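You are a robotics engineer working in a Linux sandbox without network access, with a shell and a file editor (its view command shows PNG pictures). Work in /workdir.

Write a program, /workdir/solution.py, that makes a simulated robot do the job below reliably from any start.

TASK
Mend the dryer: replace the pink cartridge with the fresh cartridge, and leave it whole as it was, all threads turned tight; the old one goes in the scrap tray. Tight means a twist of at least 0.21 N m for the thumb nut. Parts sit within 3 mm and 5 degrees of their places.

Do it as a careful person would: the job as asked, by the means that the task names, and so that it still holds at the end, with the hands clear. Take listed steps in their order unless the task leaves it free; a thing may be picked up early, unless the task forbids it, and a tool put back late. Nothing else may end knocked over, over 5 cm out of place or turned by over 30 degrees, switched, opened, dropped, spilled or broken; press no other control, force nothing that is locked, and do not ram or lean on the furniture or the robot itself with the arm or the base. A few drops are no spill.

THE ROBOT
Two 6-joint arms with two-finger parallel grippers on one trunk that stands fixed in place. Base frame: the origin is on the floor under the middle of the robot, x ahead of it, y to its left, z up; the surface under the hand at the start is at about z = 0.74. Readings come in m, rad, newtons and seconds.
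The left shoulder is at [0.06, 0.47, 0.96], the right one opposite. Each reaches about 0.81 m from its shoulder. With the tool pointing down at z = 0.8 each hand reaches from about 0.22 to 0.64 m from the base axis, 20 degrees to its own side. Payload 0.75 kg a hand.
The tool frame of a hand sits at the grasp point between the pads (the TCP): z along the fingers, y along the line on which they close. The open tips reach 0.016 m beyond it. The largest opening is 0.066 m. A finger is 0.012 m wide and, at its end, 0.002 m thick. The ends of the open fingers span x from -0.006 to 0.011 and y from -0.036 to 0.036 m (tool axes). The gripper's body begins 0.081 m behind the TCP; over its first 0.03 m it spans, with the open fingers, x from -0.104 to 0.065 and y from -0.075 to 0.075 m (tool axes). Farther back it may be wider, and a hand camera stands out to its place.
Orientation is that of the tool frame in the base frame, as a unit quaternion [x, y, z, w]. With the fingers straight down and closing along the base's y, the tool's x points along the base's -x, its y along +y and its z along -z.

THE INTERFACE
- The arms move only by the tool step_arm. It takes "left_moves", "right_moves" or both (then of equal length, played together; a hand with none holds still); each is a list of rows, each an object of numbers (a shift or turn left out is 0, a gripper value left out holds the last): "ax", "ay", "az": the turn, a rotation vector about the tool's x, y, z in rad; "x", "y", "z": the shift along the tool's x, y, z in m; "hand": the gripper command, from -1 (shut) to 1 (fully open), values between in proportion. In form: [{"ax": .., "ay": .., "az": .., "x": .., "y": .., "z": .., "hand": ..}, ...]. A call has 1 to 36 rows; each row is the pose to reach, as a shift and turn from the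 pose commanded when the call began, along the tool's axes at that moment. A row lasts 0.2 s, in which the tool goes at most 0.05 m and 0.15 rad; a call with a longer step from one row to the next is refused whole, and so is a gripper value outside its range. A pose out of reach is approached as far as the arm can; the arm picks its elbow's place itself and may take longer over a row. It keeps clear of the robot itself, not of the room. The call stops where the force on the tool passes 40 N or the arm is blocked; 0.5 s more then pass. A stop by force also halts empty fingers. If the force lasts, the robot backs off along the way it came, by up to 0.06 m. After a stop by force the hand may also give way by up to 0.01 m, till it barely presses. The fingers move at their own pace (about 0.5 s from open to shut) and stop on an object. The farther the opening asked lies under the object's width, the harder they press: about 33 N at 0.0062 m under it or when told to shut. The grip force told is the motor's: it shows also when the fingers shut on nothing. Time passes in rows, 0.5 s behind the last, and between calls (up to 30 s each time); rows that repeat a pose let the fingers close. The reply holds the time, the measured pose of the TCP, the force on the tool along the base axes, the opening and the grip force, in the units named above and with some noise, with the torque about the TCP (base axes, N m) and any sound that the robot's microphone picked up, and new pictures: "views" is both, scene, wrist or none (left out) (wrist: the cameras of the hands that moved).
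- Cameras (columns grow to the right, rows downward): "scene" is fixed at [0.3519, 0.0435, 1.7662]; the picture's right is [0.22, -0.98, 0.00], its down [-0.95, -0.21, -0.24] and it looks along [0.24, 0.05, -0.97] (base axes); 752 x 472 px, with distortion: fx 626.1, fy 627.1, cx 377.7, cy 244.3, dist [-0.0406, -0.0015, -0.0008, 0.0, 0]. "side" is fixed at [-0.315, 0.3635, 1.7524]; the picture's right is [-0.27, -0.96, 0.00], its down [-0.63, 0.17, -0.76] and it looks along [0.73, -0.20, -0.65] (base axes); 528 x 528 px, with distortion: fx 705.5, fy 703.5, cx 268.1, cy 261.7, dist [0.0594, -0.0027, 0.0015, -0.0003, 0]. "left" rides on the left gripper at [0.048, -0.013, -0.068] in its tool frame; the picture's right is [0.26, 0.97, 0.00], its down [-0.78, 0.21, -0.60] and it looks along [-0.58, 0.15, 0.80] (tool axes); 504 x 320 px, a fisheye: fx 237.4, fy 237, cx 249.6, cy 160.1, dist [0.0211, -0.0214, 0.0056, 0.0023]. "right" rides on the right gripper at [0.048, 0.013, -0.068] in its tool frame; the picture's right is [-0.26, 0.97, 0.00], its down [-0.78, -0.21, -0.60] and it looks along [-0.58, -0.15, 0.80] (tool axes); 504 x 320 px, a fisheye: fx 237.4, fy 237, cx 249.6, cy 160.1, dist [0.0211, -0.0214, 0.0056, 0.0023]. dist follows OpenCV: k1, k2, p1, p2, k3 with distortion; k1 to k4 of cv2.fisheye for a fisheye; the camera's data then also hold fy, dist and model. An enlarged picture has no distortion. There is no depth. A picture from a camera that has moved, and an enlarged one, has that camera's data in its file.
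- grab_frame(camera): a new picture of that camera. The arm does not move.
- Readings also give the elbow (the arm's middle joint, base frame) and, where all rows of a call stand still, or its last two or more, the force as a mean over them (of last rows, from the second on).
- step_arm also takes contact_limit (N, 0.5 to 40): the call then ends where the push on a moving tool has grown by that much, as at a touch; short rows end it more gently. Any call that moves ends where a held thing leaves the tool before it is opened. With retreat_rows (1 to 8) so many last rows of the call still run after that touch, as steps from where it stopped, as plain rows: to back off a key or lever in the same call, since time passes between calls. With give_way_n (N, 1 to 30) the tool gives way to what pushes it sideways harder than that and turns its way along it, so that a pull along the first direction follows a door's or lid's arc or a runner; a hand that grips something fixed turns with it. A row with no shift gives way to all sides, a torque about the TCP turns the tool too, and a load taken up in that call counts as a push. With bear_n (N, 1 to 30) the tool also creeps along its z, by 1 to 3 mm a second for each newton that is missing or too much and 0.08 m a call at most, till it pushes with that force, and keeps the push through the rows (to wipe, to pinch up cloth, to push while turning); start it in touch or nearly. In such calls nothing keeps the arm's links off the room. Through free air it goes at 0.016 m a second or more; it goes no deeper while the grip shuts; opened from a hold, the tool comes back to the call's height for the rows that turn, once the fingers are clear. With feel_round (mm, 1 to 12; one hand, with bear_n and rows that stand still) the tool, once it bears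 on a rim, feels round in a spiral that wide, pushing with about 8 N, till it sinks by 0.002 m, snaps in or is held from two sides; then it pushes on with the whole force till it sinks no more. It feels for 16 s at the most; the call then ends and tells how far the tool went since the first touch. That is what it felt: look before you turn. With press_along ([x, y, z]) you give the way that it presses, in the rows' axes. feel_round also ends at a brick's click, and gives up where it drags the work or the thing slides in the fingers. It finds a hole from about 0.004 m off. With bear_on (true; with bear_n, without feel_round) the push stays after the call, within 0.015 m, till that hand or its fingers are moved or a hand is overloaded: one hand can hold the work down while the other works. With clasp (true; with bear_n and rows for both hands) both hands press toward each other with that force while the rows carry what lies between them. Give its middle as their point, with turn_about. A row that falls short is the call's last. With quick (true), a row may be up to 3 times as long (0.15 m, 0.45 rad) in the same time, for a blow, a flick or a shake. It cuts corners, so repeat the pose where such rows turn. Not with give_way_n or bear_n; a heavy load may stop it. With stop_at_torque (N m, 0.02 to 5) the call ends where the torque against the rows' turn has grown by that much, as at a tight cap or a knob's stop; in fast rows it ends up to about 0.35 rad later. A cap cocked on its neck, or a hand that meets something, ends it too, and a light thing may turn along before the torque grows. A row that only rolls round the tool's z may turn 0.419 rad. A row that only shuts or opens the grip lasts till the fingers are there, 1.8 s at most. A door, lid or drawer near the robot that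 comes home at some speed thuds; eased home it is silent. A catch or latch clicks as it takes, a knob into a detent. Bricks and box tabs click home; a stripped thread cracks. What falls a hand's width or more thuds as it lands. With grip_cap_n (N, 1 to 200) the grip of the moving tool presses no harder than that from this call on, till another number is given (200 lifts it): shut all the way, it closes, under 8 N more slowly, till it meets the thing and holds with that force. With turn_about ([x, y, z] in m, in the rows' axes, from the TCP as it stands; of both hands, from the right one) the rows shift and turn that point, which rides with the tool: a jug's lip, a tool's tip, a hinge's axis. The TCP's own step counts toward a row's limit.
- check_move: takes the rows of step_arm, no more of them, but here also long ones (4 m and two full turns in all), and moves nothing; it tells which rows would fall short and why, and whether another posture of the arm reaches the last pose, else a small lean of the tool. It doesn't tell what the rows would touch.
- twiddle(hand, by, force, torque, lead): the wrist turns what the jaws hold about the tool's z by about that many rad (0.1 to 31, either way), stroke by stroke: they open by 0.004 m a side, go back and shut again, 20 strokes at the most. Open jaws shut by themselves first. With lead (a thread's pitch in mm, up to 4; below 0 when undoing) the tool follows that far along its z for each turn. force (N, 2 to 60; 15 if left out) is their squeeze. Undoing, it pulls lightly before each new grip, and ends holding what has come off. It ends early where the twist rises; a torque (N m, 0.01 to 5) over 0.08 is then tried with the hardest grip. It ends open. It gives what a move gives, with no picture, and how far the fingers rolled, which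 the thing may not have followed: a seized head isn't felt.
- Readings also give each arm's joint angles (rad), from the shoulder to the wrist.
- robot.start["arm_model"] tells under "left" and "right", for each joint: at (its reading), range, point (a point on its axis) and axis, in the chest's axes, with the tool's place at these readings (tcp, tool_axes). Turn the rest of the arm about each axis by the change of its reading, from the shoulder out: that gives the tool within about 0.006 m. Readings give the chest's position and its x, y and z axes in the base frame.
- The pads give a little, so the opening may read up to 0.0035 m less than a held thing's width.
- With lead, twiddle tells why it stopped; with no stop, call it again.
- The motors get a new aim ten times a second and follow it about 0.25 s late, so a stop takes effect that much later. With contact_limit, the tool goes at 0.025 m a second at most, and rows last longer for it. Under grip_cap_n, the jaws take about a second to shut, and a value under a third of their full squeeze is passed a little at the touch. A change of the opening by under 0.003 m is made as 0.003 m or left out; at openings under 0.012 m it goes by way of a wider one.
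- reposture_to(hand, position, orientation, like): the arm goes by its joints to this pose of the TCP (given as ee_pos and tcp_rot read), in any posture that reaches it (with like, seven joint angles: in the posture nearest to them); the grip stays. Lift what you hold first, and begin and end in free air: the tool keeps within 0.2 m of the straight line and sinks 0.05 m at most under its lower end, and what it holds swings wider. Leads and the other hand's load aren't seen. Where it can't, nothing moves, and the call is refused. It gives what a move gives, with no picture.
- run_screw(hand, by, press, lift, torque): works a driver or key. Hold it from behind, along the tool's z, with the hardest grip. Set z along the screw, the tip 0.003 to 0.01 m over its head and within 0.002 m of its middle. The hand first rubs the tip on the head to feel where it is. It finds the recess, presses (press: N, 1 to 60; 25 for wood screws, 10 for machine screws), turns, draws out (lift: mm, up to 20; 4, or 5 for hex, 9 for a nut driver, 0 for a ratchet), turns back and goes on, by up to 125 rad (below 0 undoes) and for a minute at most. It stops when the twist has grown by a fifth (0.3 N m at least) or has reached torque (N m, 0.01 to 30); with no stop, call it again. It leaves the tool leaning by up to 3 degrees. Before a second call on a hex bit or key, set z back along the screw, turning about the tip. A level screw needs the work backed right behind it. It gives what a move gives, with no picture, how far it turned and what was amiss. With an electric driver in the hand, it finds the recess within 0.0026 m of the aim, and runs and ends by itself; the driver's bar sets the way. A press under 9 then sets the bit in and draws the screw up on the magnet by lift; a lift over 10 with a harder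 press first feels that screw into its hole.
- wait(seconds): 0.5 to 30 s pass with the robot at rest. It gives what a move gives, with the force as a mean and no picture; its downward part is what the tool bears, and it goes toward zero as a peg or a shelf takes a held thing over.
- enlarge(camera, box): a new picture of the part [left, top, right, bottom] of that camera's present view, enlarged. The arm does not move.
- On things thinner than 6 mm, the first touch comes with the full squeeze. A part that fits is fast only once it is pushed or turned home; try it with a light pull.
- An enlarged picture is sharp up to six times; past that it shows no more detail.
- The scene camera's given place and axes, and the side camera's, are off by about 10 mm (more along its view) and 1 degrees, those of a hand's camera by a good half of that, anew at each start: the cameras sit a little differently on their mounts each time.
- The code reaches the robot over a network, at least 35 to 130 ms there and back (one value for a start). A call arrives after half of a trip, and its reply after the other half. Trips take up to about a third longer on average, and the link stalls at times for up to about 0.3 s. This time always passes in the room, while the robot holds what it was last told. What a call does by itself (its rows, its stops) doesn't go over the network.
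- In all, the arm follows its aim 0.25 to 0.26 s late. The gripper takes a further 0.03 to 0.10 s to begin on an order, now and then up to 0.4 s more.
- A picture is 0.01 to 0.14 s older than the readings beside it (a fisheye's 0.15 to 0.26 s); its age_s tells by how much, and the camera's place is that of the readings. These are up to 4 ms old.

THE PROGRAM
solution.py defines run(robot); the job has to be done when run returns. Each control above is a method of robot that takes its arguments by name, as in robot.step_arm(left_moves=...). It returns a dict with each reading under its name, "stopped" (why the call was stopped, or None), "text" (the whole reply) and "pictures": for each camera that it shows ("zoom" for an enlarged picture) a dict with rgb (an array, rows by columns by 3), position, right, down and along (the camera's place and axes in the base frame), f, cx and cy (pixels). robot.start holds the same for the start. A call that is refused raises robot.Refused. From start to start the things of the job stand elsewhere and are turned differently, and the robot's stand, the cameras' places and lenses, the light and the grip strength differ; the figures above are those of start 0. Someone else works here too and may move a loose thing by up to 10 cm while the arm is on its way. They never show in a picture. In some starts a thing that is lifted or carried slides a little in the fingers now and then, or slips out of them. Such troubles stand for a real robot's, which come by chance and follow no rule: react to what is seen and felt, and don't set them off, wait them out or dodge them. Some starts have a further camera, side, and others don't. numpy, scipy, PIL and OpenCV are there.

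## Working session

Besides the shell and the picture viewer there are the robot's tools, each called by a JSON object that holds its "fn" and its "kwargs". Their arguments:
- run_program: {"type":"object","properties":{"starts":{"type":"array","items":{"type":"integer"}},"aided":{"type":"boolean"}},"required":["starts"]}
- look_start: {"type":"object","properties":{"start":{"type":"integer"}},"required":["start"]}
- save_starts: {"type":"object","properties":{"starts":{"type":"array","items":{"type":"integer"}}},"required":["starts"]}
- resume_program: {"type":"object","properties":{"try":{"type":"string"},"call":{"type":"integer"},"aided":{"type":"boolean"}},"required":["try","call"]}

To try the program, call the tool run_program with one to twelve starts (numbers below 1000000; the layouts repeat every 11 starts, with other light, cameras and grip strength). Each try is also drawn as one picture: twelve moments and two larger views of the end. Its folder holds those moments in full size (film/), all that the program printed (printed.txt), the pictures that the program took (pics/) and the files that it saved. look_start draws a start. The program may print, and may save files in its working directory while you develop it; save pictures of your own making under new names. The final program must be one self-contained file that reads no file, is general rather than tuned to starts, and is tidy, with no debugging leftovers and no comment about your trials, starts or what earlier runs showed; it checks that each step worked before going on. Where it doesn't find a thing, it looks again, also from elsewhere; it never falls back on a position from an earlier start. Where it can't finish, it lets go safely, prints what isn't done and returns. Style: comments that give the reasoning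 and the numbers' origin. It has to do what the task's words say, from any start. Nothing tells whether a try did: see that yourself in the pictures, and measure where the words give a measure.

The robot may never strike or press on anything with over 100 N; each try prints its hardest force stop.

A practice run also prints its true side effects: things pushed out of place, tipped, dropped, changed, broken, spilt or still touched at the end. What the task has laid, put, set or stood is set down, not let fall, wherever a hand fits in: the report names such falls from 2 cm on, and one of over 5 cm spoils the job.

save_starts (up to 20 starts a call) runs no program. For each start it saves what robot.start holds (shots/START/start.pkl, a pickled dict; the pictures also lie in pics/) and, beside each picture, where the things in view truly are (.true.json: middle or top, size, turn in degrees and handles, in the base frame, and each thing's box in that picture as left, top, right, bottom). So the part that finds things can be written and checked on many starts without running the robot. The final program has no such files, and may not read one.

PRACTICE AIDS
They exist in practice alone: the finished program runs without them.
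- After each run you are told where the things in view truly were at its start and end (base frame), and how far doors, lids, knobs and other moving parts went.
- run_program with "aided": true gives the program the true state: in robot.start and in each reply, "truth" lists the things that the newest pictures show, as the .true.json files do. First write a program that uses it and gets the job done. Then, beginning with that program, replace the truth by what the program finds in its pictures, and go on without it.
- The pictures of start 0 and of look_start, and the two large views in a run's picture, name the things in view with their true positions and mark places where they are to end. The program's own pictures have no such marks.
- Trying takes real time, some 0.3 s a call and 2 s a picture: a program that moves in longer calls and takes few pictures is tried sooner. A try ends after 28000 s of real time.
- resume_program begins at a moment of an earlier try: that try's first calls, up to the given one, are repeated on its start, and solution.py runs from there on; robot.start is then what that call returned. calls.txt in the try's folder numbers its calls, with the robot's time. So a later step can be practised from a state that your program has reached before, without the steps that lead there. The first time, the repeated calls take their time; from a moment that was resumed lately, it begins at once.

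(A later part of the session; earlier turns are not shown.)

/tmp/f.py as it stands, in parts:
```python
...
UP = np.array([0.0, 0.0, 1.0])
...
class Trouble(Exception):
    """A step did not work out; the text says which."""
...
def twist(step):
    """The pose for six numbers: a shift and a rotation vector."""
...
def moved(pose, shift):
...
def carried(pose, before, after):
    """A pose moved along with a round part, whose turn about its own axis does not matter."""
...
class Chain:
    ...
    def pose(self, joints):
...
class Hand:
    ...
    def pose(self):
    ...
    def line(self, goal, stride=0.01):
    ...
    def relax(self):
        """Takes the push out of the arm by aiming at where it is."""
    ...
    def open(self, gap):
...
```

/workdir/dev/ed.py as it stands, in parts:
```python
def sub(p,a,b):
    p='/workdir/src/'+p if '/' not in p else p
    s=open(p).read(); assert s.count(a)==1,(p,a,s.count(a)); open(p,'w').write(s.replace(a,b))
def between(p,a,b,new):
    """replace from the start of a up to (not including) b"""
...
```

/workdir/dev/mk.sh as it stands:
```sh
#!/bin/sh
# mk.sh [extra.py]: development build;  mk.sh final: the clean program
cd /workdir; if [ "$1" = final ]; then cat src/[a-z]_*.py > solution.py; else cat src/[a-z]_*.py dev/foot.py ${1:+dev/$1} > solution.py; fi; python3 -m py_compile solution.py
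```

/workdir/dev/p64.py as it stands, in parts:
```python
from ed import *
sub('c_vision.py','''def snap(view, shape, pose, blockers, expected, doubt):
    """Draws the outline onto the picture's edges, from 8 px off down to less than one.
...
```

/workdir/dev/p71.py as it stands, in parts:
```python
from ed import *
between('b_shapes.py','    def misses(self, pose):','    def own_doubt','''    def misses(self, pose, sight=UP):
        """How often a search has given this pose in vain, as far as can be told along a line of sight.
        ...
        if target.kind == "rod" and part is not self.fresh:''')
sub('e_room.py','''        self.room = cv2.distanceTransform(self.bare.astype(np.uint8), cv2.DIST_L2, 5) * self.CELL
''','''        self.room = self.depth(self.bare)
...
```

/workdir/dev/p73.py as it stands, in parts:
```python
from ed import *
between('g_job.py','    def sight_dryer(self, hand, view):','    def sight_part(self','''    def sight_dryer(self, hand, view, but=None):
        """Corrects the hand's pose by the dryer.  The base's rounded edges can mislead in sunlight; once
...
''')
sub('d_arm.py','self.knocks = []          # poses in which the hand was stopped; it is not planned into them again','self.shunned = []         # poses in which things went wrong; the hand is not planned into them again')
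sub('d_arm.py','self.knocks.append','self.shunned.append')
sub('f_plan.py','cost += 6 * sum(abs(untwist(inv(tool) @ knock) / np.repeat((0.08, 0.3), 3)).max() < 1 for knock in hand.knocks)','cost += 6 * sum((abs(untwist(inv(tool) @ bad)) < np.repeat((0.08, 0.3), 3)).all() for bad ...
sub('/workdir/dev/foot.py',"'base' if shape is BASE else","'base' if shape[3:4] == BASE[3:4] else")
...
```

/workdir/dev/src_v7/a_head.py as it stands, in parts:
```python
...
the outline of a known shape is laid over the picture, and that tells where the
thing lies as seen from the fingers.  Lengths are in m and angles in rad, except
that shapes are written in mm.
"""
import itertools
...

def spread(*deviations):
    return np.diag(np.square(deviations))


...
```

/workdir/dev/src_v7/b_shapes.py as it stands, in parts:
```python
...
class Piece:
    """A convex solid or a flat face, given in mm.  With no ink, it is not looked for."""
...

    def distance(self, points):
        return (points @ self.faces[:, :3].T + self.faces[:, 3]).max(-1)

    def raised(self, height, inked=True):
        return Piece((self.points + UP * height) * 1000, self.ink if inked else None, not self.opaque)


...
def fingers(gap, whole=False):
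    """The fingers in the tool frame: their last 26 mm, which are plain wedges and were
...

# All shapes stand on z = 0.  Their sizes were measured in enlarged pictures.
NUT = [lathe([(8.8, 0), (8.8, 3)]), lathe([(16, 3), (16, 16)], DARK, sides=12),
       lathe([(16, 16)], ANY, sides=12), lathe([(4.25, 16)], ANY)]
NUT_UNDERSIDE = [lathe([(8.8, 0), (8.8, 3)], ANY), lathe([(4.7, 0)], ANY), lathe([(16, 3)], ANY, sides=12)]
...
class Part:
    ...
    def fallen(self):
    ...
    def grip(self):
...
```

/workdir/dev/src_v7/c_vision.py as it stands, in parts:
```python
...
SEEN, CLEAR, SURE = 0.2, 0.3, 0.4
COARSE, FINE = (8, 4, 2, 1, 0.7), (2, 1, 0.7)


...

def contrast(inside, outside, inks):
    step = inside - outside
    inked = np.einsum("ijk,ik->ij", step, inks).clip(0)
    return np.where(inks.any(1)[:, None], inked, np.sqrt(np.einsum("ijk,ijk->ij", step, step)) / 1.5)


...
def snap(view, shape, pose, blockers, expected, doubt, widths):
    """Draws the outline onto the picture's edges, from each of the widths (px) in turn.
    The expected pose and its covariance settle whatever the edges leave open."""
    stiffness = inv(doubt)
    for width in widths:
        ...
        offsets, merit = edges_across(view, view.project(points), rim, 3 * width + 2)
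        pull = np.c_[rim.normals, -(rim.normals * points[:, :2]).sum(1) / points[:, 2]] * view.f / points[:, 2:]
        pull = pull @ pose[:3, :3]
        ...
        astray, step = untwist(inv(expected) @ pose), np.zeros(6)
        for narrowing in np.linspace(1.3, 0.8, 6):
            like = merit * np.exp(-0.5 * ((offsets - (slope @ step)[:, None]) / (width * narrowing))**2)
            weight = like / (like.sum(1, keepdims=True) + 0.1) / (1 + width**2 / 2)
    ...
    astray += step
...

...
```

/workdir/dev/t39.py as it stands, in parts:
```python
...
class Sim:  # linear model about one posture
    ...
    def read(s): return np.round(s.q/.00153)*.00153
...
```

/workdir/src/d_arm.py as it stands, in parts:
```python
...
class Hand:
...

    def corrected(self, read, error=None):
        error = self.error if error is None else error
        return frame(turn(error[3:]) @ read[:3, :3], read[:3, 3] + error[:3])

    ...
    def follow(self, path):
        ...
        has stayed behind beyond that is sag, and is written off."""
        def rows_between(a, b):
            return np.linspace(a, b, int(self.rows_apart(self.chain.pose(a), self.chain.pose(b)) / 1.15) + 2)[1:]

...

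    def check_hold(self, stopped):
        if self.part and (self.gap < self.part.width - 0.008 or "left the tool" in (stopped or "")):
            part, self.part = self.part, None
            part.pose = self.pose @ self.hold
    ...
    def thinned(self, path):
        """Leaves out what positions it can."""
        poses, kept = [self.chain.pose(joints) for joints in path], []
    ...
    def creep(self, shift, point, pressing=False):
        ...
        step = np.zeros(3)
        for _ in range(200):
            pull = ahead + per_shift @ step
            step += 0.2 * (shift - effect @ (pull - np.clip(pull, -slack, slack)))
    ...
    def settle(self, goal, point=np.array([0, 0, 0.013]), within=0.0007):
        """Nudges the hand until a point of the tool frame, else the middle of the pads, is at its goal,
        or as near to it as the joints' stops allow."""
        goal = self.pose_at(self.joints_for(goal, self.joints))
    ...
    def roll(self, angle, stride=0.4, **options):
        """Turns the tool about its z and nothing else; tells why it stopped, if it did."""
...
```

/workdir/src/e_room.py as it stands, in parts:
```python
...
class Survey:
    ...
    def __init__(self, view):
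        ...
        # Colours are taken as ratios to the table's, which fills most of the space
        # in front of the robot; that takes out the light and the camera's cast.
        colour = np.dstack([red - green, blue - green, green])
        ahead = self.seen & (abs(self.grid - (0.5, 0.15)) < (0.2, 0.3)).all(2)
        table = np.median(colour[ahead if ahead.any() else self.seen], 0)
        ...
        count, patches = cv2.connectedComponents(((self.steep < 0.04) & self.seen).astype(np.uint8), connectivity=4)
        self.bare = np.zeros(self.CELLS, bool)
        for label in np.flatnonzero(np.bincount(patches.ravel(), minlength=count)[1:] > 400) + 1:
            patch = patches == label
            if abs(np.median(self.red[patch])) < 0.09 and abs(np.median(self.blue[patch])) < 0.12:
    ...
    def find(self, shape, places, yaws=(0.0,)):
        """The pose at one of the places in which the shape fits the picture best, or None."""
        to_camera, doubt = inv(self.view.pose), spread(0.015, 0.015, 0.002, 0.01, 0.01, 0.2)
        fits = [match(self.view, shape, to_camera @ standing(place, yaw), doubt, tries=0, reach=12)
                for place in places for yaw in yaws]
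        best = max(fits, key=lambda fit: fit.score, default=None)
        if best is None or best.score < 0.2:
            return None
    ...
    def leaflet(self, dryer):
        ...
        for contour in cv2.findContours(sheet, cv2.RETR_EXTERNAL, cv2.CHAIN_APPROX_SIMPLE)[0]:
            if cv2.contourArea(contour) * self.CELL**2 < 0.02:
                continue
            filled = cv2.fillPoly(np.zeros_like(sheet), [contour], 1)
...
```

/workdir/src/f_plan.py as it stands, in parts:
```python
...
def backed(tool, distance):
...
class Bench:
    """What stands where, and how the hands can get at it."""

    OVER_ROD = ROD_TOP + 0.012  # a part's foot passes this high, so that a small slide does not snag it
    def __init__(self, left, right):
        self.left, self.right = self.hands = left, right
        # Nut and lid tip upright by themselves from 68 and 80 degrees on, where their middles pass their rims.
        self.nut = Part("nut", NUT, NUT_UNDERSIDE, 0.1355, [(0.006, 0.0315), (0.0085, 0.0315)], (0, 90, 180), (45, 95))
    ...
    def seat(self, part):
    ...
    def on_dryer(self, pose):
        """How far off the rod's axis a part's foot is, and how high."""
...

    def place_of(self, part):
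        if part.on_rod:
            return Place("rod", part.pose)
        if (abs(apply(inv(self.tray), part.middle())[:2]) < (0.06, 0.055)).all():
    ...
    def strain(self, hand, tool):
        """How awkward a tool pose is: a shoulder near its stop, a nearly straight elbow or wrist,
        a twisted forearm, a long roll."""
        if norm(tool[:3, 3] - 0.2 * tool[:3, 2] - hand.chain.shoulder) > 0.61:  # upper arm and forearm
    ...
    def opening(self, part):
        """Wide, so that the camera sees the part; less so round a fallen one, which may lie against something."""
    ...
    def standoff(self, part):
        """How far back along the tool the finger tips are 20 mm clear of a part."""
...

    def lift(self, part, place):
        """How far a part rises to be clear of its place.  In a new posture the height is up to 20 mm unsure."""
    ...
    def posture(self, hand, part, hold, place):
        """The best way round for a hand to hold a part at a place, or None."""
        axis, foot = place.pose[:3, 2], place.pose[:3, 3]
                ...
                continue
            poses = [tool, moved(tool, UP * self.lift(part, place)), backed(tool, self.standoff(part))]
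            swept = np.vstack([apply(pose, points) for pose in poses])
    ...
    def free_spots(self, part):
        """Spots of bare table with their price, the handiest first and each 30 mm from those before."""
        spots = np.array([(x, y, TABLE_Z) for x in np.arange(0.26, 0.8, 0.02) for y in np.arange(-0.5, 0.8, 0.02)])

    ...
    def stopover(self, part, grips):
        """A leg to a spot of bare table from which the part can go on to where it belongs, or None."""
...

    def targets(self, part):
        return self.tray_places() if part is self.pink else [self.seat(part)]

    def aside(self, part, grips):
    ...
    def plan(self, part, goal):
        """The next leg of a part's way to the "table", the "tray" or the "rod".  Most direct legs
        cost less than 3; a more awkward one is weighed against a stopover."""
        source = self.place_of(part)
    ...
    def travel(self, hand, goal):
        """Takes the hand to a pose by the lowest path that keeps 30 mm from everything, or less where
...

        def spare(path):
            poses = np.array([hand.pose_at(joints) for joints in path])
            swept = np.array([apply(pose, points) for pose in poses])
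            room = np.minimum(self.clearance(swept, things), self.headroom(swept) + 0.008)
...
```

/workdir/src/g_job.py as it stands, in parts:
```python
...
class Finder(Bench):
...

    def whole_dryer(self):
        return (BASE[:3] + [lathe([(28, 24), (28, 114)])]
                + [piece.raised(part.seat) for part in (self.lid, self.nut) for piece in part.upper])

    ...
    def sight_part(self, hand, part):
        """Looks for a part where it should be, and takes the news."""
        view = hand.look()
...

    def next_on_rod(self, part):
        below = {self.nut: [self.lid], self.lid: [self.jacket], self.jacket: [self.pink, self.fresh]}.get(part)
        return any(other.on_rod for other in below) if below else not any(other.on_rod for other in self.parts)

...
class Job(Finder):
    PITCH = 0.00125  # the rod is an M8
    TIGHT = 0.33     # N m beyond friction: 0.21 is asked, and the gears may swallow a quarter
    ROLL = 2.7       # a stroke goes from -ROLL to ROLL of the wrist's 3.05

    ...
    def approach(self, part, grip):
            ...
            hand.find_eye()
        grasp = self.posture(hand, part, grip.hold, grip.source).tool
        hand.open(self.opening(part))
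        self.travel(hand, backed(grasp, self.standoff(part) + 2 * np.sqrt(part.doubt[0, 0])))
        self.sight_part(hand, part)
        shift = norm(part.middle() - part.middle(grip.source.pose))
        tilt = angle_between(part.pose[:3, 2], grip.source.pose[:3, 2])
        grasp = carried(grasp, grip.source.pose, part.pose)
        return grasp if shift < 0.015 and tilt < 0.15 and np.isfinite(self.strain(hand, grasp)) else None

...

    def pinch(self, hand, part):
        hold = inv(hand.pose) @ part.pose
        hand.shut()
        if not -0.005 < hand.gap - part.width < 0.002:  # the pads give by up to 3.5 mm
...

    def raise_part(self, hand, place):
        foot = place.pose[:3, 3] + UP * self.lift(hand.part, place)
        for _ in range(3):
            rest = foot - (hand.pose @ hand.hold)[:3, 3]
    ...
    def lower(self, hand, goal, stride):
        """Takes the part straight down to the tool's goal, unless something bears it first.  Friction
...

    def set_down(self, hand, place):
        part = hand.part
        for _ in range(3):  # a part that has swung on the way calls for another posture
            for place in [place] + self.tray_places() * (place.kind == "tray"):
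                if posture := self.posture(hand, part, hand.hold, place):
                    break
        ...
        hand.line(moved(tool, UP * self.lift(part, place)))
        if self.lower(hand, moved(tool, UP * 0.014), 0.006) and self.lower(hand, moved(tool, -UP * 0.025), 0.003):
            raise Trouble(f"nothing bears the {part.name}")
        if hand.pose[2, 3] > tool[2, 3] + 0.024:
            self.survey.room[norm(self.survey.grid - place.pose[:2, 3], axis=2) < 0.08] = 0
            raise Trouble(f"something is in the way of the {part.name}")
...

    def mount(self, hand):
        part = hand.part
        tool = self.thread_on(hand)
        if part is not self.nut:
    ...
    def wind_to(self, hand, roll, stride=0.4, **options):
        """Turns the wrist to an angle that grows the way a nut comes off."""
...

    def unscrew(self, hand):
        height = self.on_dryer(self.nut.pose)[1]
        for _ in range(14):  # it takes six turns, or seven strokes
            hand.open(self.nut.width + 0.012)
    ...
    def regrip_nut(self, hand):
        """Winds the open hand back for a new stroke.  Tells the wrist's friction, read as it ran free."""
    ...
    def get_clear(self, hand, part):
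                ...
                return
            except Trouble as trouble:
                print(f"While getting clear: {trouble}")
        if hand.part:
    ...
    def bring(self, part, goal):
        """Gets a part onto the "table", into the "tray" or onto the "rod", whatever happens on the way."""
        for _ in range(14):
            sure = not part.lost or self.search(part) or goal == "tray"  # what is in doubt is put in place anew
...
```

```bash
cd /workdir/dev; rm -rf src_v8; cp -r ../src src_v8; python3 - <<'E'
from ed import *
import re
sub('b_shapes.py','''    def raised(self, height, inked=True):
        return Piece((self.points + UP * height) * 1000, self.ink if inked else None, not self.opaque)
''','''    def raised(self, height):
        return Piece((self.points + UP * height) * 1000, self.ink, not self.opaque)
''')
for f in ('f_plan.py','g_job.py'):
    p='/workdir/src/'+f; s=open(p).read()
    s=s.replace('def lift(self, part, place)','def lift(self, place)').replace('self.lift(part, place)','self.lift(place)').replace('self.lift(hand.part, place)','self.lift(place)')
    open(p,'w').write(s)
sub('g_job.py','''        grasp = self.posture(hand, part, grip.hold, grip.source).tool
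        hand.open(self.opening(part))
        self.travel(hand, backed(grasp, self.standoff(part) + 2 * np.sqrt(part.doubt[0, 0])))
''','''        posture = self.posture(hand, part, grip.hold, grip.source)
        if not posture:
            return None
        hand.open(self.opening(part))
        self.travel(hand, backed(posture.tool, self.standoff(part) + 2 * np.sqrt(part.doubt[0, 0])))
''')
sub('g_job.py','''        grasp = carried(grasp, grip.source.pose, part.pose)
''','''        grasp = carried(posture.tool, grip.source.pose, part.pose)
''')
sub('g_job.py','''        if self.lower(hand, moved(tool, UP * 0.014), 0.006) and self.lower(hand, moved(tool, -UP * 0.025), 0.003):
            raise Trouble(f"nothing bears the {part.name}")
        if hand.pose[2, 3] > tool[2, 3] + 0.024:
            self.survey.room''','''        for _ in range(2):  # a stretched arm can stick in free air, too, so an early stop is tried again
            if self.lower(hand, moved(tool, UP * 0.014), 0.006) and self.lower(hand, moved(tool, -UP * 0.025), 0.003):
                raise Trouble(f"nothing bears the {part.name}")
            early = hand.pose[2, 3] - tool[2, 3]
            if early < 0.008 or hand.borne > 8:
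                break
        if early > 0.024:
            self.survey.room''')
E
grep -n 'lift(' ../src/*.py *.py | cut -c1-140
```

```text
../src/f_plan.py:135:    def lift(self, place):
../src/f_plan.py:160:            poses = [tool, moved(tool, UP * self.lift(place)), backed(tool, self.standoff(part))]
../src/g_job.py:340:        foot = place.pose[:3, 3] + UP * self.lift(place)
../src/g_job.py:390:            self.travel(hand, moved(posture.tool, UP * self.lift(place)))
../src/g_job.py:398:        hand.line(moved(tool, UP * self.lift(place)))
p48.py:32:            poses = [tool, moved(tool, UP * self.lift(part, place)), backed(tool, self.standoff(part))]
p48.py:40:            poses = [tool, moved(tool, UP * self.lift(part, place)), backed(tool, self.standoff(part))]
p71.py:37:between('g_job.py','''        for place in [place] + self.tray_places() * (place.kind == "tray"):''','''        hand.line(moved(to
p71.py:44:            self.travel(hand, moved(posture.tool, UP * self.lift(part, place)))
t23.py:49:between(f,'    def opening(','    def lift(','''    def opening(self, part):
t72.py:9:        poses=[t, moved(t, UP * j.lift(part, g.source)), backed(t, j.standoff(part))]
```

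```bash
cd /workdir/dev; python3 - <<'E'
from ed import *
# ---- head
sub('a_head.py','''thing lies as seen from the fingers.  Lengths are in m and angles in rad, except
that shapes are written in mm.
''','''thing lies as seen from the fingers.  Each step is checked by camera, finger gap
or force; a part that slips or is moved is searched for, righted and taken again.

Lengths are in m and angles in rad, except that shapes are written in mm.
''')
sub('a_head.py','''def spread(*deviations):
''','''def spread(*deviations):
    """The covariance of independent errors, here mostly of three shifts and three turns."""
''')
# ---- shapes
sub('b_shapes.py','''    def distance(self, points):
''','''    def distance(self, points):
        """How far the points lie beyond the nearest face; near a corner this errs on the safe side."""
''')
sub('b_shapes.py','''# All shapes stand on z = 0.  Their sizes were measured in enlarged pictures.
''','''# All shapes stand on z = 0.  Their sizes were measured in enlarged pictures.
# A part's last piece is the rim of its hole; an underside shows only once the part has fallen.
''')
# ---- vision
sub('c_vision.py','''COARSE, FINE = (8, 4, 2, 1, 0.7), (2, 1, 0.7)
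''','''COARSE, FINE = (8, 4, 2, 1, 0.7), (2, 1, 0.7)  # px from which an edge draws the outline, halved step by step
''')
sub('c_vision.py','''def contrast(inside, outside, inks):
''','''def contrast(inside, outside, inks):
    """The step in colour across a rim: along its ink, or else of any kind, scaled to compare."""
''')
sub('c_vision.py','''        pull = np.c_[rim.normals,''','''        # slope: by how many px each point moves outward for a twist of the shape
        pull = np.c_[rim.normals,''')
sub('c_vision.py','''        for narrowing in np.linspace(1.3, 0.8, 6):
''','''        for narrowing in np.linspace(1.3, 0.8, 6):  # least squares, weighing each edge by how near it has come
''')
# ---- arm
sub('d_arm.py','''    def corrected(self, read, error=None):
''','''    def corrected(self, read, error=None):
        """The true tool pose for a read one."""
''')
sub('d_arm.py','''        def rows_between(a, b):
''','''        def rows_between(a, b):  # a thinned path has steps of about 1, which are left whole
''')
sub('d_arm.py','''    def check_hold(self, stopped):
''','''    def check_hold(self, stopped):
        """Raises Trouble after a stop, or if the gap has shrunk by twice what the pads can give."""
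''')
sub('d_arm.py','''        """Leaves out what positions it can."""''','''        """Leaves out as many positions as the length of a row allows."""''')
sub('d_arm.py','''        for _ in range(200):
            pull''','''        for _ in range(200):  # a joint follows only the part of its pull that exceeds its slack
            pull''')
sub('d_arm.py','''        or as near to it as the joints' stops allow."""''','''        or as near to it as the joints' stops allow.  One step of the encoders is about 0.7 mm there."""''')
# ---- room
sub('e_room.py','''        # in front of the robot; that takes out the light and the camera's cast.
''','''        # in front of the robot; that takes out the light and the camera's cast.
        # The limits lie about half way between the table's colour and the thing's.
''')
sub('e_room.py','''        self.bare = np.zeros(self.CELLS, bool)
        for label in np.flatnonzero(np.bincount(patches.ravel(), minlength=count)[1:] > 400) + 1:
''','''        self.bare = np.zeros(self.CELLS, bool)
        for label in np.flatnonzero(np.bincount(patches.ravel(), minlength=count)[1:] > 400) + 1:  # 25 square cm
''')
sub('e_room.py','''        to_camera, doubt = inv(self.view.pose), spread(0.015, 0.015, 0.002, 0.01, 0.01, 0.2)
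''','''        to_camera = inv(self.view.pose)
        doubt = spread(0.015, 0.015, 0.002, 0.01, 0.01, 0.2)  # the yaws are tried 0.4 rad apart
''')
sub('e_room.py','best.score < 0.2:','best.score < SEEN:')
sub('e_room.py','''            if cv2.contourArea(contour) * self.CELL**2 < 0.02:
''','''            if cv2.contourArea(contour) * self.CELL**2 < 0.02:  # a third of an A4 sheet
''')
# ---- plan
sub('f_plan.py','''    """What stands where, and how the hands can get at it."""
''','''    """What stands where, and how the hands can get at it.  All choices share one scale of cost:
    an easy grip and carry come to less than 3, and 10 or more is a last resort."""
''')
sub('f_plan.py','''        # Nut and lid tip upright by themselves''','''        # The seats follow from the shapes.  The lid is taken by its boss and the tall parts 21 mm under their tops.
        # Nut and lid tip upright by themselves''')
sub('f_plan.py','''        """How awkward a tool pose is: a shoulder near its stop, a nearly straight elbow or wrist,
        a twisted forearm, a long roll."""''','''        """How awkward a tool pose is: a shoulder near its stop, a nearly straight elbow or wrist,
        a twisted forearm, a long roll.  Near straight, the joints' friction reads as tens of newtons."""''')
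sub('f_plan.py','''    def place_of(self, part):
''','''    def place_of(self, part):
        """Where a part is.  It stands if it leans by less than 8 degrees and its foot is on the table."""
''')
sub('f_plan.py','''        """The best way round for a hand to hold a part at a place, or None."""''','''        """The best way round for a hand to hold a part at a place, or None.  The gripper should keep
        30 mm from other things; under 9 mm, the readings' error may use that up."""''')
sub('f_plan.py','''        """Spots of bare table with their price, the handiest first and each 30 mm from those before."""''','''        """Spots of bare table with their price, the handiest first and each 30 mm from those before.
        The price is the length of the way, and more where the gripper, 0.15 m across, would be cramped."""''')
sub('f_plan.py','''    def targets(self, part):
''','''    def targets(self, part):
        """Where a part belongs in the end."""
''')
sub('f_plan.py','''        """The next leg of a part's way to the "table", the "tray" or the "rod".  Most direct legs
        cost less than 3; a more awkward one is weighed against a stopover."""''','''        """The next leg of a part's way to the "table", the "tray" or the "rod".
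        An awkward direct leg is weighed against a stopover."""''')
sub('f_plan.py','''        def spare(path):
''','''        def spare(path):
            """By how much a path exceeds the room it should have; minus infinity if it may touch."""
''')
# ---- job
sub('g_job.py','''    def whole_dryer(self):
''','''    def whole_dryer(self):
        """The dryer's shape before it is opened.  The jacket only hides; its own outline is too faint."""
''')
sub('g_job.py','''        """Looks for a part where it should be, and takes the news."""''','''        """Looks for a part where it should be, and takes the news.  A fit that puts the hand
        more than 25 mm off its readings is taken for a false one."""''')
sub('g_job.py','''    def next_on_rod(self, part):
''','''    def next_on_rod(self, part):
        """Whether all that belongs under a part is on the rod."""
''')
sub('g_job.py','''    def pinch(self, hand, part):
''','''    def pinch(self, hand, part):
        """Shuts the fingers, which centres the part between them, and checks the gap."""
''')
sub('g_job.py','''    def raise_part(self, hand, place):
''','''    def raise_part(self, hand, place):
        """Lifts the part clear of its place, and farther if it has slid down in the fingers."""
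''')
sub('g_job.py','''    def set_down(self, hand, place):
        part = hand.part
''','''    def set_down(self, hand, place):
        """Lowers the part until table or tray bears it, lets go, and looks whether it stands.
        The height is up to 20 mm unsure, so a touch counts from 24 mm above to 25 mm below."""
        part = hand.part
''')
sub('g_job.py','''    def mount(self, hand):
''','''    def mount(self, hand):
        """Puts the held part onto the rod: onto its seat or, for the nut, onto the start of the thread."""
''')
sub('g_job.py','''    def unscrew(self, hand):
''','''    def unscrew(self, hand):
        """Turns the nut off stroke by stroke, until it follows a light pull."""
''')
sub('g_job.py','''        """Gets a part onto the "table", into the "tray" or onto the "rod", whatever happens on the way."""''','''        """Gets a part onto the "table", into the "tray" or onto the "rod", whatever happens on the way.
        A fall can cost four rounds, so there are enough for three."""''')
E
awk 'length>120 {print FILENAME": "FNR": "length}' ../src/*.py; ./mk.sh; sed -n '/def tighten/,/# ---- the whole/p' ../src/g_job.py
```

```text
    def tighten(self, hand):
        """Runs the nut down until the twist rises, then on in small steps; tells whether it is tight
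        on its seat.  The seat gives 0.3 N m a radian.  Near 0.4 N m the fingers ride over the nut's
        corners; then they take a new grip."""
        frictions, best = [], 0.0
        for stroke in range(12):
            frictions.append(self.regrip_nut(hand))
            above = self.on_dryer(self.nut.pose)[1] - self.nut.seat
            if above > 0.005:  # not yet a turn on the thread
                if stroke > 3:
                    break
                self.lower(hand, moved(hand.pose, -UP * 0.01), 0.002)
            stopped = self.wind_to(hand, -self.ROLL, 0.25, stop_at_torque=0.2)
            hand.relax()
            if stopped and above < 0.0025:
                break
        for _ in range(5 if stopped and above < 0.0025 else 0):
            frictions.append(self.regrip_nut(hand))
            twists, gap = [0.0], hand.gap
            while best < self.TIGHT and len(twists) < 40 and hand.gap > gap - 0.0012 and twists[-1] > max(twists) - 0.1:
                hand.check_hold(hand.roll(0.07))
                twists.append(hand.torque[2] - np.median(frictions))
                best = max(best, np.mean(twists[-2:]))  # a single reading is 0.02 N m unsure
            if best >= self.TIGHT:
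                break
        hand.open(self.opening(self.nut))
        hand.line(backed(hand.pose, self.standoff(self.nut)))
        return best > 0.27

    # ---- the whole
```

```bash
cd /workdir/dev; python3 - <<'E'
from ed import *
sub('b_shapes.py','''"""How far the points lie beyond the nearest face; near a corner this errs on the safe side."""''','''"""How far outside the points lie.  Beside a corner it tells too little, which is the safe side."""''')
sub('f_plan.py','''the tall parts 21 mm under their tops.''','''tall parts some 20 mm under their tops.''')
between('g_job.py','    def tighten(self','    # ---- the whole','''    def run_down(self, hand, frictions):
        """Turns the nut in whole strokes until the twist rises; tells whether it is then on its seat."""
        for stroke in range(12):  # twice what the thread's length calls for
            frictions.append(self.regrip_nut(hand))
            above = self.on_dryer(self.nut.pose)[1] - self.nut.seat
            if above > 0.005:  # not yet a turn on the thread, which takes the nut only under a light push
                if stroke > 3:
                    return False
                self.lower(hand, moved(hand.pose, -UP * 0.01), 0.002)
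            stopped = self.wind_to(hand, -self.ROLL, 0.25, stop_at_torque=0.2)
            hand.relax()
            if stopped and above < 0.0025:
                return True
        return False

    def turn_tight(self, hand, friction):
        """Turns on in steps of 0.07 rad, or 0.02 N m on the seat, and gives the greatest twist.
        Near 0.4 N m the fingers ride over the nut's corners; that shows in the gap and in the twist."""
        twists, gap, best = [0.0], hand.gap, 0.0
        for _ in range(39):  # half a stroke
            hand.check_hold(hand.roll(0.07))
            twists.append(hand.torque[2] - friction)
            best = max(best, np.mean(twists[-2:]))  # a single reading is 0.02 N m unsure
            if best >= self.AIM or hand.gap <= gap - 0.0012 or twists[-1] <= max(twists) - 0.1:
                break
        return best

    def tighten(self, hand):
        """Tells whether the nut has come tight on its seat.  Where the fingers slip, they take a new grip."""
        frictions, best = [], 0.0
        for _ in range(5 if self.run_down(hand, frictions) else 0):
            frictions.append(self.regrip_nut(hand))
            best = max(best, self.turn_tight(hand, np.median(frictions)))
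            if best >= self.AIM:
                break
        hand.open(self.opening(self.nut))
        hand.line(backed(hand.pose, self.standoff(self.nut)))
        return best > self.TIGHT

''')
sub('g_job.py','''    TIGHT = 0.33     # N m beyond friction: 0.21 is asked, and the gears may swallow a quarter
''','''    TIGHT = 0.27     # N m read beyond friction: 0.21 is asked, and the gears may swallow a fifth
    AIM = 0.33       # that, and three times the reading's noise
''')
sub('g_job.py','''    except Trouble as trouble:
        print(f"Giving up''','''    except (Trouble, robot.Refused) as trouble:
        print(f"Giving up''')
E
grep -n 'TIGHT' *.py | grep -v '^p[0-9]\|^t[0-9]' | head; awk 'length>120 {print FILENAME": "FNR": "length}' ../src/*.py; ./mk.sh; cat drop.py
```

```text
# ---- deliberate drops, to practise the recovery
import random
def main(robot):
    rng = random.Random(int(robot.start['left_ee_pos'][0] * 1e5) + SEED)
    todo = {k: rng.uniform(0.03, 0.4 if k[1] == 'rod' else 0.33) for k in rng.sample(LEGS, COUNT)}; print('[0] drops', todo)
    cur = {}; bring = Job.bring; send = Hand.send; truth = {}
    def b(self, part, goal):
        cur['key'] = (part.name.split()[0], goal); cur['n'] = 0; bring(self, part, goal)
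    Job.bring = b
    def s(self, rows, **o):
        key = cur.get('key')
        if self.part and key in todo and 'x' in rows[0]:
            p = np.array([[0, 0, 0]] + [[r['x'], r['y'], r['z']] for r in rows]); d = np.cumsum(norm(np.diff(p, axis=0), axis=1))
            if d[-1] > 0.02 and d[-1] > todo[key]:
                k = int(np.searchsorted(d, todo.pop(key))); rows = [dict(r) for r in rows[:k + 1]]; rows[-1]['hand'] = min(1.0, (self.gap + 0.02) / 0.033 - 1)
                send(self, rows); P = self.pose @ self.hold
                print('[%d] DROP' % REC.n, key, 'foot', ((P[:3, 3] - (0, 0, TABLE_Z)) * 1e3).round(0), 'off rod %.0f' % (JOB.on_dryer(P)[0] * 1e3)); send(self, [dict(x=0.)] * 4); send(self, [dict(hand=-1.)]); return 'the held thing left the tool'
            if d[-1] > 0.02: todo[key] -= d[-1]
        return send(self, rows, **o)
    Hand.send = s
    search = Job.search
    def se(self, part):
        cur['n'] += 1
        if cur['n'] > 5: raise Trouble('harness: too many searches')
        try: return search(self, part)
        finally:
            t = robot.grab_frame(camera='scene').get('truth', [])
            for q in (t if isinstance(t, list) else t.get('things', [])):
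                if part.name.split()[0] in q.get('name', ''): print('    [%d] TRUE' % REC.n, (np.array(q['centre']) * 1e3).round(0), 'tilt', q.get('tilt'))
    Job.search = se
    _run(robot)
LEGS = [('nut', 'table'), ('lid', 'table'), ('jacket', 'table'), ('pink', 'tray'), ('fresh', 'rod'), ('jacket', 'rod'), ('lid', 'rod'), ('nut', 'rod')]
SEED, COUNT = 2, 6
```

{"fn": "run_program", "kwargs": {"starts": [66,67,68,69,71,72,73,74,75,76,81,82]}}

```text
start 66: the program ran to its end; ended at 1032 s after 634 calls; force stops 0; side effects: none; picture: runs/041_start66/film.png
truly, at the start (base frame, m): fresh cartridge middle [0.66, 0.149, 0.777], turned 43.0 degrees; clear jacket middle [0.556, 0.228, 0.809], turned -45.0 degrees; dryer lid middle [0.556, 0.228, 0.862], turned -45.0 degrees; thumb nut middle [0.556, 0.228, 0.884], turned -45.0 degrees; pink cartridge middle [0.556, 0.228, 0.808], turned -45.0 degrees; gel tray top [0.602, -0.074, 0.744], turned -33.0 degrees; scrap tray middle [0.602, -0.074, 0.757], turned -33.0 degrees
truly, at the end (base frame, m): fresh cartridge middle [0.556, 0.228, 0.808], turned 46.0 degrees; clear jacket middle [0.556, 0.228, 0.809], turned -46.0 degrees; dryer lid middle [0.557, 0.228, 0.862], turned -48.0 degrees; thumb nut middle [0.556, 0.228, 0.884], turned -134.0 degrees; pink cartridge middle [0.598, -0.072, 0.781], turned -125.0 degrees; gel tray top [0.602, -0.074, 0.744], turned -33.0 degrees; safety goggles middle [0.45, 0.73, 0.777], turned -30.0 degrees
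cpu 286

start 67: the program ran to its end; ended at 942 s after 584 calls; force stops 0; side effects: none; picture: runs/041_start67/film.png
truly, at the start (base frame, m): fresh cartridge middle [0.631, 0.107, 0.777], turned 78.0 degrees; clear jacket middle [0.556, 0.228, 0.809], turned -45.0 degrees; dryer lid middle [0.556, 0.228, 0.862], turned -45.0 degrees; thumb nut middle [0.556, 0.228, 0.884], turned -45.0 degrees; pink cartridge middle [0.556, 0.228, 0.808], turned -45.0 degrees; gel tray top [0.458, 0.056, 0.744], turned -7.0 degrees; scrap tray middle [0.458, 0.056, 0.757], turned -7.0 degrees
truly, at the end (base frame, m): fresh cartridge middle [0.556, 0.228, 0.808], turned 82.0 degrees; clear jacket middle [0.557, 0.228, 0.809], turned -47.0 degrees; dryer lid middle [0.556, 0.229, 0.862], turned -51.0 degrees; thumb nut middle [0.556, 0.228, 0.884], turned -147.0 degrees; pink cartridge middle [0.461, 0.057, 0.781], turned -80.0 degrees; gel tray top [0.458, 0.056, 0.744], turned -7.0 degrees; safety goggles middle [0.45, 0.73, 0.777], turned -30.0 degrees
cpu 245

start 68: the program ran to its end; ended at 1033 s after 605 calls; force stops 0; side effects: none; picture: runs/041_start68/film.png
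truly, at the start (base frame, m): fresh cartridge middle [0.654, 0.139, 0.777], turned -158.0 degrees; clear jacket middle [0.556, 0.228, 0.809], turned -45.0 degrees; dryer lid middle [0.556, 0.228, 0.862], turned -45.0 degrees; thumb nut middle [0.556, 0.228, 0.884], turned -45.0 degrees; pink cartridge middle [0.556, 0.228, 0.808], turned -45.0 degrees; gel tray top [0.596, -0.128, 0.744], turned -65.0 degrees; scrap tray middle [0.596, -0.128, 0.757], turned -65.0 degrees
truly, at the end (base frame, m): fresh cartridge middle [0.556, 0.229, 0.808], turned 154.0 degrees; clear jacket middle [0.557, 0.228, 0.809], turned -46.0 degrees; dryer lid middle [0.556, 0.228, 0.862], turned -47.0 degrees; thumb nut middle [0.556, 0.228, 0.884], turned -136.0 degrees; pink cartridge middle [0.592, -0.124, 0.781], turned -97.0 degrees; gel tray top [0.596, -0.128, 0.744], turned -65.0 degrees; safety goggles middle [0.45, 0.73, 0.777], turned -30.0 degrees
cpu 292

start 69: the program ran to its end; ended at 832 s after 512 calls; force stops 0; side effects: none; picture: runs/041_start69/film.png
truly, at the start (base frame, m): fresh cartridge middle [0.384, 0.252, 0.777], turned -173.0 degrees; clear jacket middle [0.45, 0.334, 0.809], turned -45.0 degrees; dryer lid middle [0.45, 0.334, 0.862], turned -45.0 degrees; thumb nut middle [0.45, 0.334, 0.884], turned -45.0 degrees; pink cartridge middle [0.45, 0.334, 0.808], turned -45.0 degrees; gel tray top [0.346, 0.027, 0.744], turned -31.0 degrees; scrap tray middle [0.346, 0.027, 0.757], turned -31.0 degrees
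truly, at the end (base frame, m): fresh cartridge middle [0.451, 0.334, 0.808], turned -98.0 degrees; clear jacket middle [0.451, 0.334, 0.809], turned -1.0 degrees; dryer lid middle [0.451, 0.334, 0.862], turned -43.0 degrees; thumb nut middle [0.45, 0.334, 0.884], turned -134.0 degrees; pink cartridge middle [0.351, 0.025, 0.781], turned -112.0 degrees; gel tray top [0.346, 0.027, 0.744], turned -31.0 degrees; safety goggles middle [0.344, 0.836, 0.777], turned -30.0 degrees; leaflet middle [0.581, 0.511, 0.873], turned -30.0 degrees
cpu 203

start 71: the program ran to its end; ended at 1070 s after 643 calls; force stops 0; side effects: none; picture: runs/041_start71/film.png
truly, at the start (base frame, m): fresh cartridge middle [0.69, 0.166, 0.777], turned -118.0 degrees; clear jacket middle [0.556, 0.228, 0.809], turned -45.0 degrees; dryer lid middle [0.556, 0.228, 0.862], turned -45.0 degrees; thumb nut middle [0.556, 0.228, 0.884], turned -45.0 degrees; pink cartridge middle [0.556, 0.228, 0.808], turned -45.0 degrees; gel tray top [0.496, -0.007, 0.744], turned 160.0 degrees; scrap tray middle [0.496, -0.007, 0.757], turned 160.0 degrees
truly, at the end (base frame, m): fresh cartridge middle [0.556, 0.228, 0.808], turned 154.0 degrees; clear jacket middle [0.557, 0.228, 0.809], turned -50.0 degrees; dryer lid middle [0.557, 0.229, 0.862], turned -49.0 degrees; thumb nut middle [0.556, 0.228, 0.884], turned -136.0 degrees; pink cartridge middle [0.495, -0.007, 0.781], turned -100.0 degrees; gel tray top [0.496, -0.007, 0.744], turned 160.0 degrees; safety goggles middle [0.45, 0.73, 0.777], turned -30.0 degrees
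cpu 262

start 72: the program ran to its end; ended at 944 s after 574 calls; force stops 0; side effects: none; picture: runs/041_start72/film.png
truly, at the start (base frame, m): fresh cartridge middle [0.598, 0.15, 0.777], turned -13.0 degrees; clear jacket middle [0.486, 0.299, 0.809], turned -45.0 degrees; dryer lid middle [0.486, 0.299, 0.862], turned -45.0 degrees; thumb nut middle [0.486, 0.299, 0.884], turned -45.0 degrees; pink cartridge middle [0.486, 0.299, 0.808], turned -45.0 degrees; gel tray top [0.518, -0.041, 0.744], turned -74.0 degrees; leaflet middle [0.599, 0.446, 0.873], turned -35.0 degrees; scrap tray middle [0.518, -0.041, 0.757], turned -74.0 degrees
truly, at the end (base frame, m): fresh cartridge middle [0.486, 0.299, 0.808], turned -5.0 degrees; clear jacket middle [0.487, 0.299, 0.809], turned -47.0 degrees; dryer lid middle [0.486, 0.299, 0.862], turned -45.0 degrees; thumb nut middle [0.486, 0.299, 0.884], turned -137.0 degrees; pink cartridge middle [0.521, -0.03, 0.781], turned -24.0 degrees; gel tray top [0.518, -0.041, 0.744], turned -74.0 degrees; safety goggles middle [0.38, 0.801, 0.777], turned -30.0 degrees; leaflet middle [0.599, 0.446, 0.873], turned -35.0 degrees
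cpu 228

start 73: the program ran to its end; ended at 864 s after 555 calls; force stops 0; side effects: none; picture: runs/041_start73/film.png
truly, at the start (base frame, m): fresh cartridge middle [0.597, 0.191, 0.777], turned -87.0 degrees; clear jacket middle [0.556, 0.299, 0.809], turned -45.0 degrees; dryer lid middle [0.556, 0.299, 0.862], turned -45.0 degrees; thumb nut middle [0.556, 0.299, 0.884], turned -45.0 degrees; pink cartridge middle [0.556, 0.299, 0.808], turned -45.0 degrees; gel tray top [0.467, -0.019, 0.744], turned -71.0 degrees; scrap tray middle [0.467, -0.019, 0.757], turned -71.0 degrees
truly, at the end (base frame, m): fresh cartridge middle [0.557, 0.299, 0.808], turned -64.0 degrees; clear jacket middle [0.557, 0.299, 0.809], turned -45.0 degrees; dryer lid middle [0.557, 0.299, 0.862], turned -119.0 degrees; thumb nut middle [0.556, 0.299, 0.884], turned -142.0 degrees; pink cartridge middle [0.456, -0.007, 0.781], turned -76.0 degrees; gel tray top [0.467, -0.019, 0.744], turned -71.0 degrees; safety goggles middle [0.45, 0.801, 0.777], turned -30.0 degrees
cpu 220

start 74: the program ran to its end; ended at 995 s after 611 calls; force stops 0; side effects: none; picture: runs/041_start74/film.png
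truly, at the start (base frame, m): fresh cartridge middle [0.6, 0.138, 0.777], turned 135.0 degrees; clear jacket middle [0.521, 0.264, 0.809], turned -45.0 degrees; dryer lid middle [0.521, 0.264, 0.862], turned -45.0 degrees; thumb nut middle [0.521, 0.264, 0.884], turned -45.0 degrees; pink cartridge middle [0.521, 0.264, 0.808], turned -45.0 degrees; gel tray top [0.404, 0.055, 0.744], turned -47.0 degrees; scrap tray middle [0.404, 0.055, 0.757], turned -47.0 degrees
truly, at the end (base frame, m): fresh cartridge middle [0.522, 0.264, 0.808], turned 112.0 degrees; clear jacket middle [0.522, 0.264, 0.809], turned -45.0 degrees; dryer lid middle [0.522, 0.264, 0.862], turned 127.0 degrees; thumb nut middle [0.521, 0.264, 0.884], turned -85.0 degrees; pink cartridge middle [0.407, 0.053, 0.781], turned -115.0 degrees; gel tray top [0.405, 0.055, 0.744], turned -47.0 degrees; safety goggles middle [0.415, 0.766, 0.777], turned -30.0 degrees
Trying again: the lid slipped out
cpu 258

start 75: the program ran to its end; ended at 867 s after 528 calls; force stops 0; side effects: none; picture: runs/041_start75/film.png
truly, at the start (base frame, m): fresh cartridge middle [0.525, 0.191, 0.777], turned 134.0 degrees; clear jacket middle [0.486, 0.299, 0.809], turned -45.0 degrees; dryer lid middle [0.486, 0.299, 0.862], turned -45.0 degrees; thumb nut middle [0.486, 0.299, 0.884], turned -45.0 degrees; pink cartridge middle [0.486, 0.299, 0.808], turned -45.0 degrees; gel tray top [0.437, -0.027, 0.744], turned -74.0 degrees; leaflet middle [0.673, 0.457, 0.873], turned -41.0 degrees
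truly, at the end (base frame, m): fresh cartridge middle [0.486, 0.299, 0.808], turned 145.0 degrees; clear jacket middle [0.486, 0.299, 0.809], turned -45.0 degrees; dryer lid middle [0.486, 0.299, 0.862], turned 27.0 degrees; thumb nut middle [0.486, 0.299, 0.884], turned -89.0 degrees; pink cartridge middle [0.428, -0.003, 0.781], turned -76.0 degrees; gel tray top [0.437, -0.027, 0.744], turned -74.0 degrees; safety goggles middle [0.38, 0.801, 0.777], turned -30.0 degrees
Trying again: the lid is not where it was
cpu 209

start 76: the program ran to its end; ended at 875 s after 552 calls; force stops 0; side effects: none; picture: runs/041_start76/film.png
truly, at the start (base frame, m): fresh cartridge middle [0.641, 0.179, 0.777], turned 68.0 degrees; clear jacket middle [0.521, 0.264, 0.809], turned -45.0 degrees; dryer lid middle [0.521, 0.264, 0.862], turned -45.0 degrees; thumb nut middle [0.521, 0.264, 0.884], turned -45.0 degrees; pink cartridge middle [0.521, 0.264, 0.808], turned -45.0 degrees; gel tray top [0.381, 0.04, 0.744], turned -20.0 degrees
truly, at the end (base frame, m): fresh cartridge middle [0.521, 0.264, 0.808], turned 130.0 degrees; clear jacket middle [0.521, 0.263, 0.809], turned -47.0 degrees; dryer lid middle [0.521, 0.264, 0.862], turned -46.0 degrees; thumb nut middle [0.521, 0.264, 0.884], turned -135.0 degrees; pink cartridge middle [0.383, 0.039, 0.781], turned -88.0 degrees; gel tray top [0.381, 0.04, 0.744], turned -20.0 degrees; safety goggles middle [0.415, 0.766, 0.777], turned -30.0 degrees; leaflet middle [0.653, 0.459, 0.873], turned -56.0 degrees
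cpu 214

start 81: the program ran to its end; ended at 942 s after 575 calls; force stops 0; side effects: none; picture: runs/041_start81/film.png
truly, at the start (base frame, m): fresh cartridge middle [0.48, 0.187, 0.777], turned -4.0 degrees; clear jacket middle [0.486, 0.299, 0.809], turned -45.0 degrees; dryer lid middle [0.486, 0.299, 0.862], turned -45.0 degrees; thumb nut middle [0.486, 0.299, 0.884], turned -45.0 degrees; pink cartridge middle [0.486, 0.299, 0.808], turned -45.0 degrees; gel tray top [0.504, -0.008, 0.744], turned -64.0 degrees; scrap tray middle [0.504, -0.008, 0.757], turned -64.0 degrees; leaflet middle [0.674, 0.347, 0.873], turned -48.0 degrees
truly, at the end (base frame, m): fresh cartridge middle [0.486, 0.299, 0.808], turned 38.0 degrees; clear jacket middle [0.486, 0.298, 0.809], turned 15.0 degrees; dryer lid middle [0.486, 0.299, 0.862], turned -46.0 degrees; thumb nut middle [0.486, 0.299, 0.884], turned -132.0 degrees; pink cartridge middle [0.504, -0.009, 0.781], turned -90.0 degrees; gel tray top [0.504, -0.008, 0.744], turned -64.0 degrees; safety goggles middle [0.38, 0.801, 0.777], turned -30.0 degrees
cpu 250

start 82: the program ran to its end; ended at 1061 s after 632 calls; force stops 0; side effects: none; picture: runs/041_start82/film.png
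truly, at the start (base frame, m): fresh cartridge middle [0.69, 0.167, 0.777], turned -118.0 degrees; clear jacket middle [0.556, 0.229, 0.809], turned -45.0 degrees; dryer lid middle [0.556, 0.229, 0.862], turned -45.0 degrees; thumb nut middle [0.556, 0.229, 0.884], turned -45.0 degrees; pink cartridge middle [0.556, 0.229, 0.808], turned -45.0 degrees; gel tray top [0.496, -0.007, 0.744], turned 160.0 degrees; scrap tray middle [0.496, -0.007, 0.757], turned 160.0 degrees
truly, at the end (base frame, m): fresh cartridge middle [0.556, 0.229, 0.808], turned 137.0 degrees; clear jacket middle [0.557, 0.228, 0.809], turned -46.0 degrees; dryer lid middle [0.556, 0.229, 0.862], turned -48.0 degrees; thumb nut middle [0.556, 0.229, 0.884], turned -135.0 degrees; pink cartridge middle [0.497, -0.006, 0.781], turned -111.0 degrees; gel tray top [0.496, -0.007, 0.744], turned 160.0 degrees; safety goggles middle [0.45, 0.731, 0.777], turned -30.0 degrees
cpu 270
```

```bash
cd /workdir/dev; for r in ../runs/041*; do echo ${r##*/} $(grep -h 'tighten ->' $r/out.txt); done; python3 r.py 041; cat t100.py; for r in 041_start74 041_start75 041_start76 040_start55 040_start59; do echo $r; python3 t100.py $r | cut -c1-260 | tail -8; done
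```

```text
041_start66 [630] tighten -> True 0.375 (7s)
041_start67 [580] tighten -> True 0.355 (11s)
041_start68 [601] tighten -> True 0.38 (7s)
041_start69 [508] tighten -> True 0.36 (22s)
041_start71 [639] tighten -> True 0.35 (8s)
041_start72 [570] tighten -> True 0.4 (12s)
041_start73 [551] tighten -> True 0.37 (25s)
041_start74 [607] tighten -> True 0.38 (10s)
041_start75 [524] tighten -> True 0.395 (21s)
041_start76 [548] tighten -> True 0.36 (19s)
041_start81 [571] tighten -> True 0.36 (8s)
041_start82 [628] tighten -> True 0.38 (8s)
== 041_start66
== 041_start67
== 041_start68
== 041_start69
== 041_start71
== 041_start72
== 041_start73
== 041_start74
[396] STOP stopped in row 16 (left hand): the held thing left the tool; the commanded pose is now the measured one
  [401] search -> True table [612 243 754] tilt 0 (19s) 0.51
  [401] plan -> Leg(2.71 left lean 5 rod[522.3 265.1 848]) 
== 041_start75
Trying again: the lid is not where it was
  [334] search -> True table [412 218 754] tilt 0 (11s) 0.57
  [334] plan -> Leg(0.23 left lean 0 rod[488.2 298.8 848]) 
== 041_start76
== 041_start81
== 041_start82
from tools import *
import sys,re
for r in sys.argv[1:]:
    o=open('/workdir/runs/'+r+'/out.txt').read(); a=int(re.findall(r'\[(\d+) t\d+\] tighten',o)[-1]); s=''
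    for e in loadlog('/workdir/runs/'+r):
        if e['n']>a and e['name']=='step_arm' and 'left_moves' in e['kw']:
            rows=e['kw']['left_moves']; p=e['rep']
            if list(rows[-1])==['az']: s+=' %s%.2f%s'%('' if abs(rows[-1]['az'])<.1 else '\n  az%.1f:'%rows[-1]['az'],p['left_ft_torque'][2],'S' if p['stopped'] else '')+('(%.1f)'%(p['left_finger_gap']*1e3) if abs(rows[-1]['az'])<.1 else '')
    print(r,s[-420:])
041_start74
  az-5.4:-0.06 
  az5.4:0.07 
  az-5.4:-0.07 
  az5.4:0.20 
  az-5.4:-0.11 
  az5.4:-0.33S 
  az-0.6:-0.09 0.41(30.7) 0.19(30.4) 
  az-0.1:-0.03 0.40(30.7) 0.49(30.7)
041_start75
  az5.4:0.16 
  az-5.4:-0.07 
  az5.4:0.09 
  az-5.4:-0.07 
  az5.4:0.18 
  az-5.4:-0.08 
  az5.4:-0.34S 
  az-0.6:-0.05 0.46(30.7) 0.49(30.7)
041_start76
  az5.4:0.09 
  az-5.4:-0.05 
  az5.4:0.08 
  az-5.4:-0.03 
  az5.4:0.13 
  az-5.4:-0.05 
  az5.4:-0.38S 
  az-0.6:-0.09 0.31(29.9) 0.37(29.9) 0.47(29.9)
040_start55
  az5.4:0.10 
  az-5.4:-0.11 
  az5.4:0.12 
  az-5.4:-0.08 
  az5.4:0.15 
  az-5.4:-0.09 
  az5.4:-0.51S 
  az-1.4:-0.10 0.58(30.8) 0.55(30.8)
040_start59
  az5.4:0.09 
  az-5.4:-0.05 
  az5.4:0.09 
  az-5.4:-0.09 
  az5.4:0.15 
  az-5.4:-0.09 
  az5.4:-0.40S 
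  az-0.7:-0.05 0.43(30.7) 0.42(30.7)
```

```bash
cd /workdir/dev; rm -rf src_v9; cp -r ../src src_v9; sed -i 's/^SEED, COUNT = 2, 6/SEED, COUNT = 5, 4/' drop.py; ./mk.sh drop.py; tail -25 foot.py
```

```text
                     hands=[{k: getattr(h, k) for k in ('command', 'eye', 'eye_known', 'error', 'fixes')} for h in (self.left, self.right)], start=REC.start)
        self.robot = self.left.robot = self.right.robot = rs
        pickle.dump(state, open('state_%d.pkl' % REC.n, 'wb'))
        if not os.path.exists('survey.pkl'): pickle.dump(dict(rgb=sv.view.rgb.astype(np.uint8), f=sv.view.f, cx=sv.view.centre[0], cy=sv.view.centre[1], position=sv.view.pose[:3, 3], right=sv.view.pose[:3, 0], down=sv.view.pose[:3, 1], along=sv.view.pose[:3, 2]), open('survey.pkl', 'wb'))
        return bring(self, part, goal)
    Job.bring = saving
    try: (globals().get('main') or _run)(REC)
    except Exception: print(traceback.format_exc()); print('CRASH')
    finally:
        pickle.dump(REC.log, open('log.pkl', 'wb')); pickle.dump(FITS, open('fits.pkl', 'wb')); JOB and _best and _flush(JOB, JOB.nut); print('cpu %.0f' % time.process_time()); sys.stdout.flush(); sys.stdout = out
        print(''.join([l for l in open('out.txt') if not l.startswith((' ', '['))][-9:]))
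def restore(robot, run, n):
    st = pickle.load(open('/workdir/runs/%s/state_%d.pkl' % (run, n), 'rb'))
    now = robot.step_arm(left_moves=[dict(x=0.)], right_moves=[dict(x=0.)])
    robot.start = st['start']; j = Job(robot)
    j.survey = Survey(View(pickle.load(open('/workdir/runs/%s/survey.pkl' % run, 'rb'))))
    for p, v in zip(j.parts, st['parts']): p.pose, p.on_rod = v[:2]; p.doubt = ON_THE_ROD if p.on_rod else SEEN_FROM_AFAR
    j.dryer, j.tray, j.fixtures = st['dryer'], st['tray'], [Piece(p * 1000) for p in st['fixtures']]
    j.foreign, j.clutter, j.covered = (np.unpackbits(st[k]).reshape(Survey.CELLS) > 0 for k in ('foreign', 'clutter', 'covered'))
    j.scene = j.survey.view.pose
    if 'offset' in st:
        j.scene = j.survey.view.pose = moved(j.scene, st['offset'] * (1, 1, 0)); j.survey = Survey(j.survey.view)
        if j.dryer[0, 1] < 0: j.dryer = j.dryer @ standing(np.zeros(3), np.pi)
    for h, d in zip((j.left, j.right), st['hands']): h.__dict__.update(d); h.take_readings(now)
    return j
```

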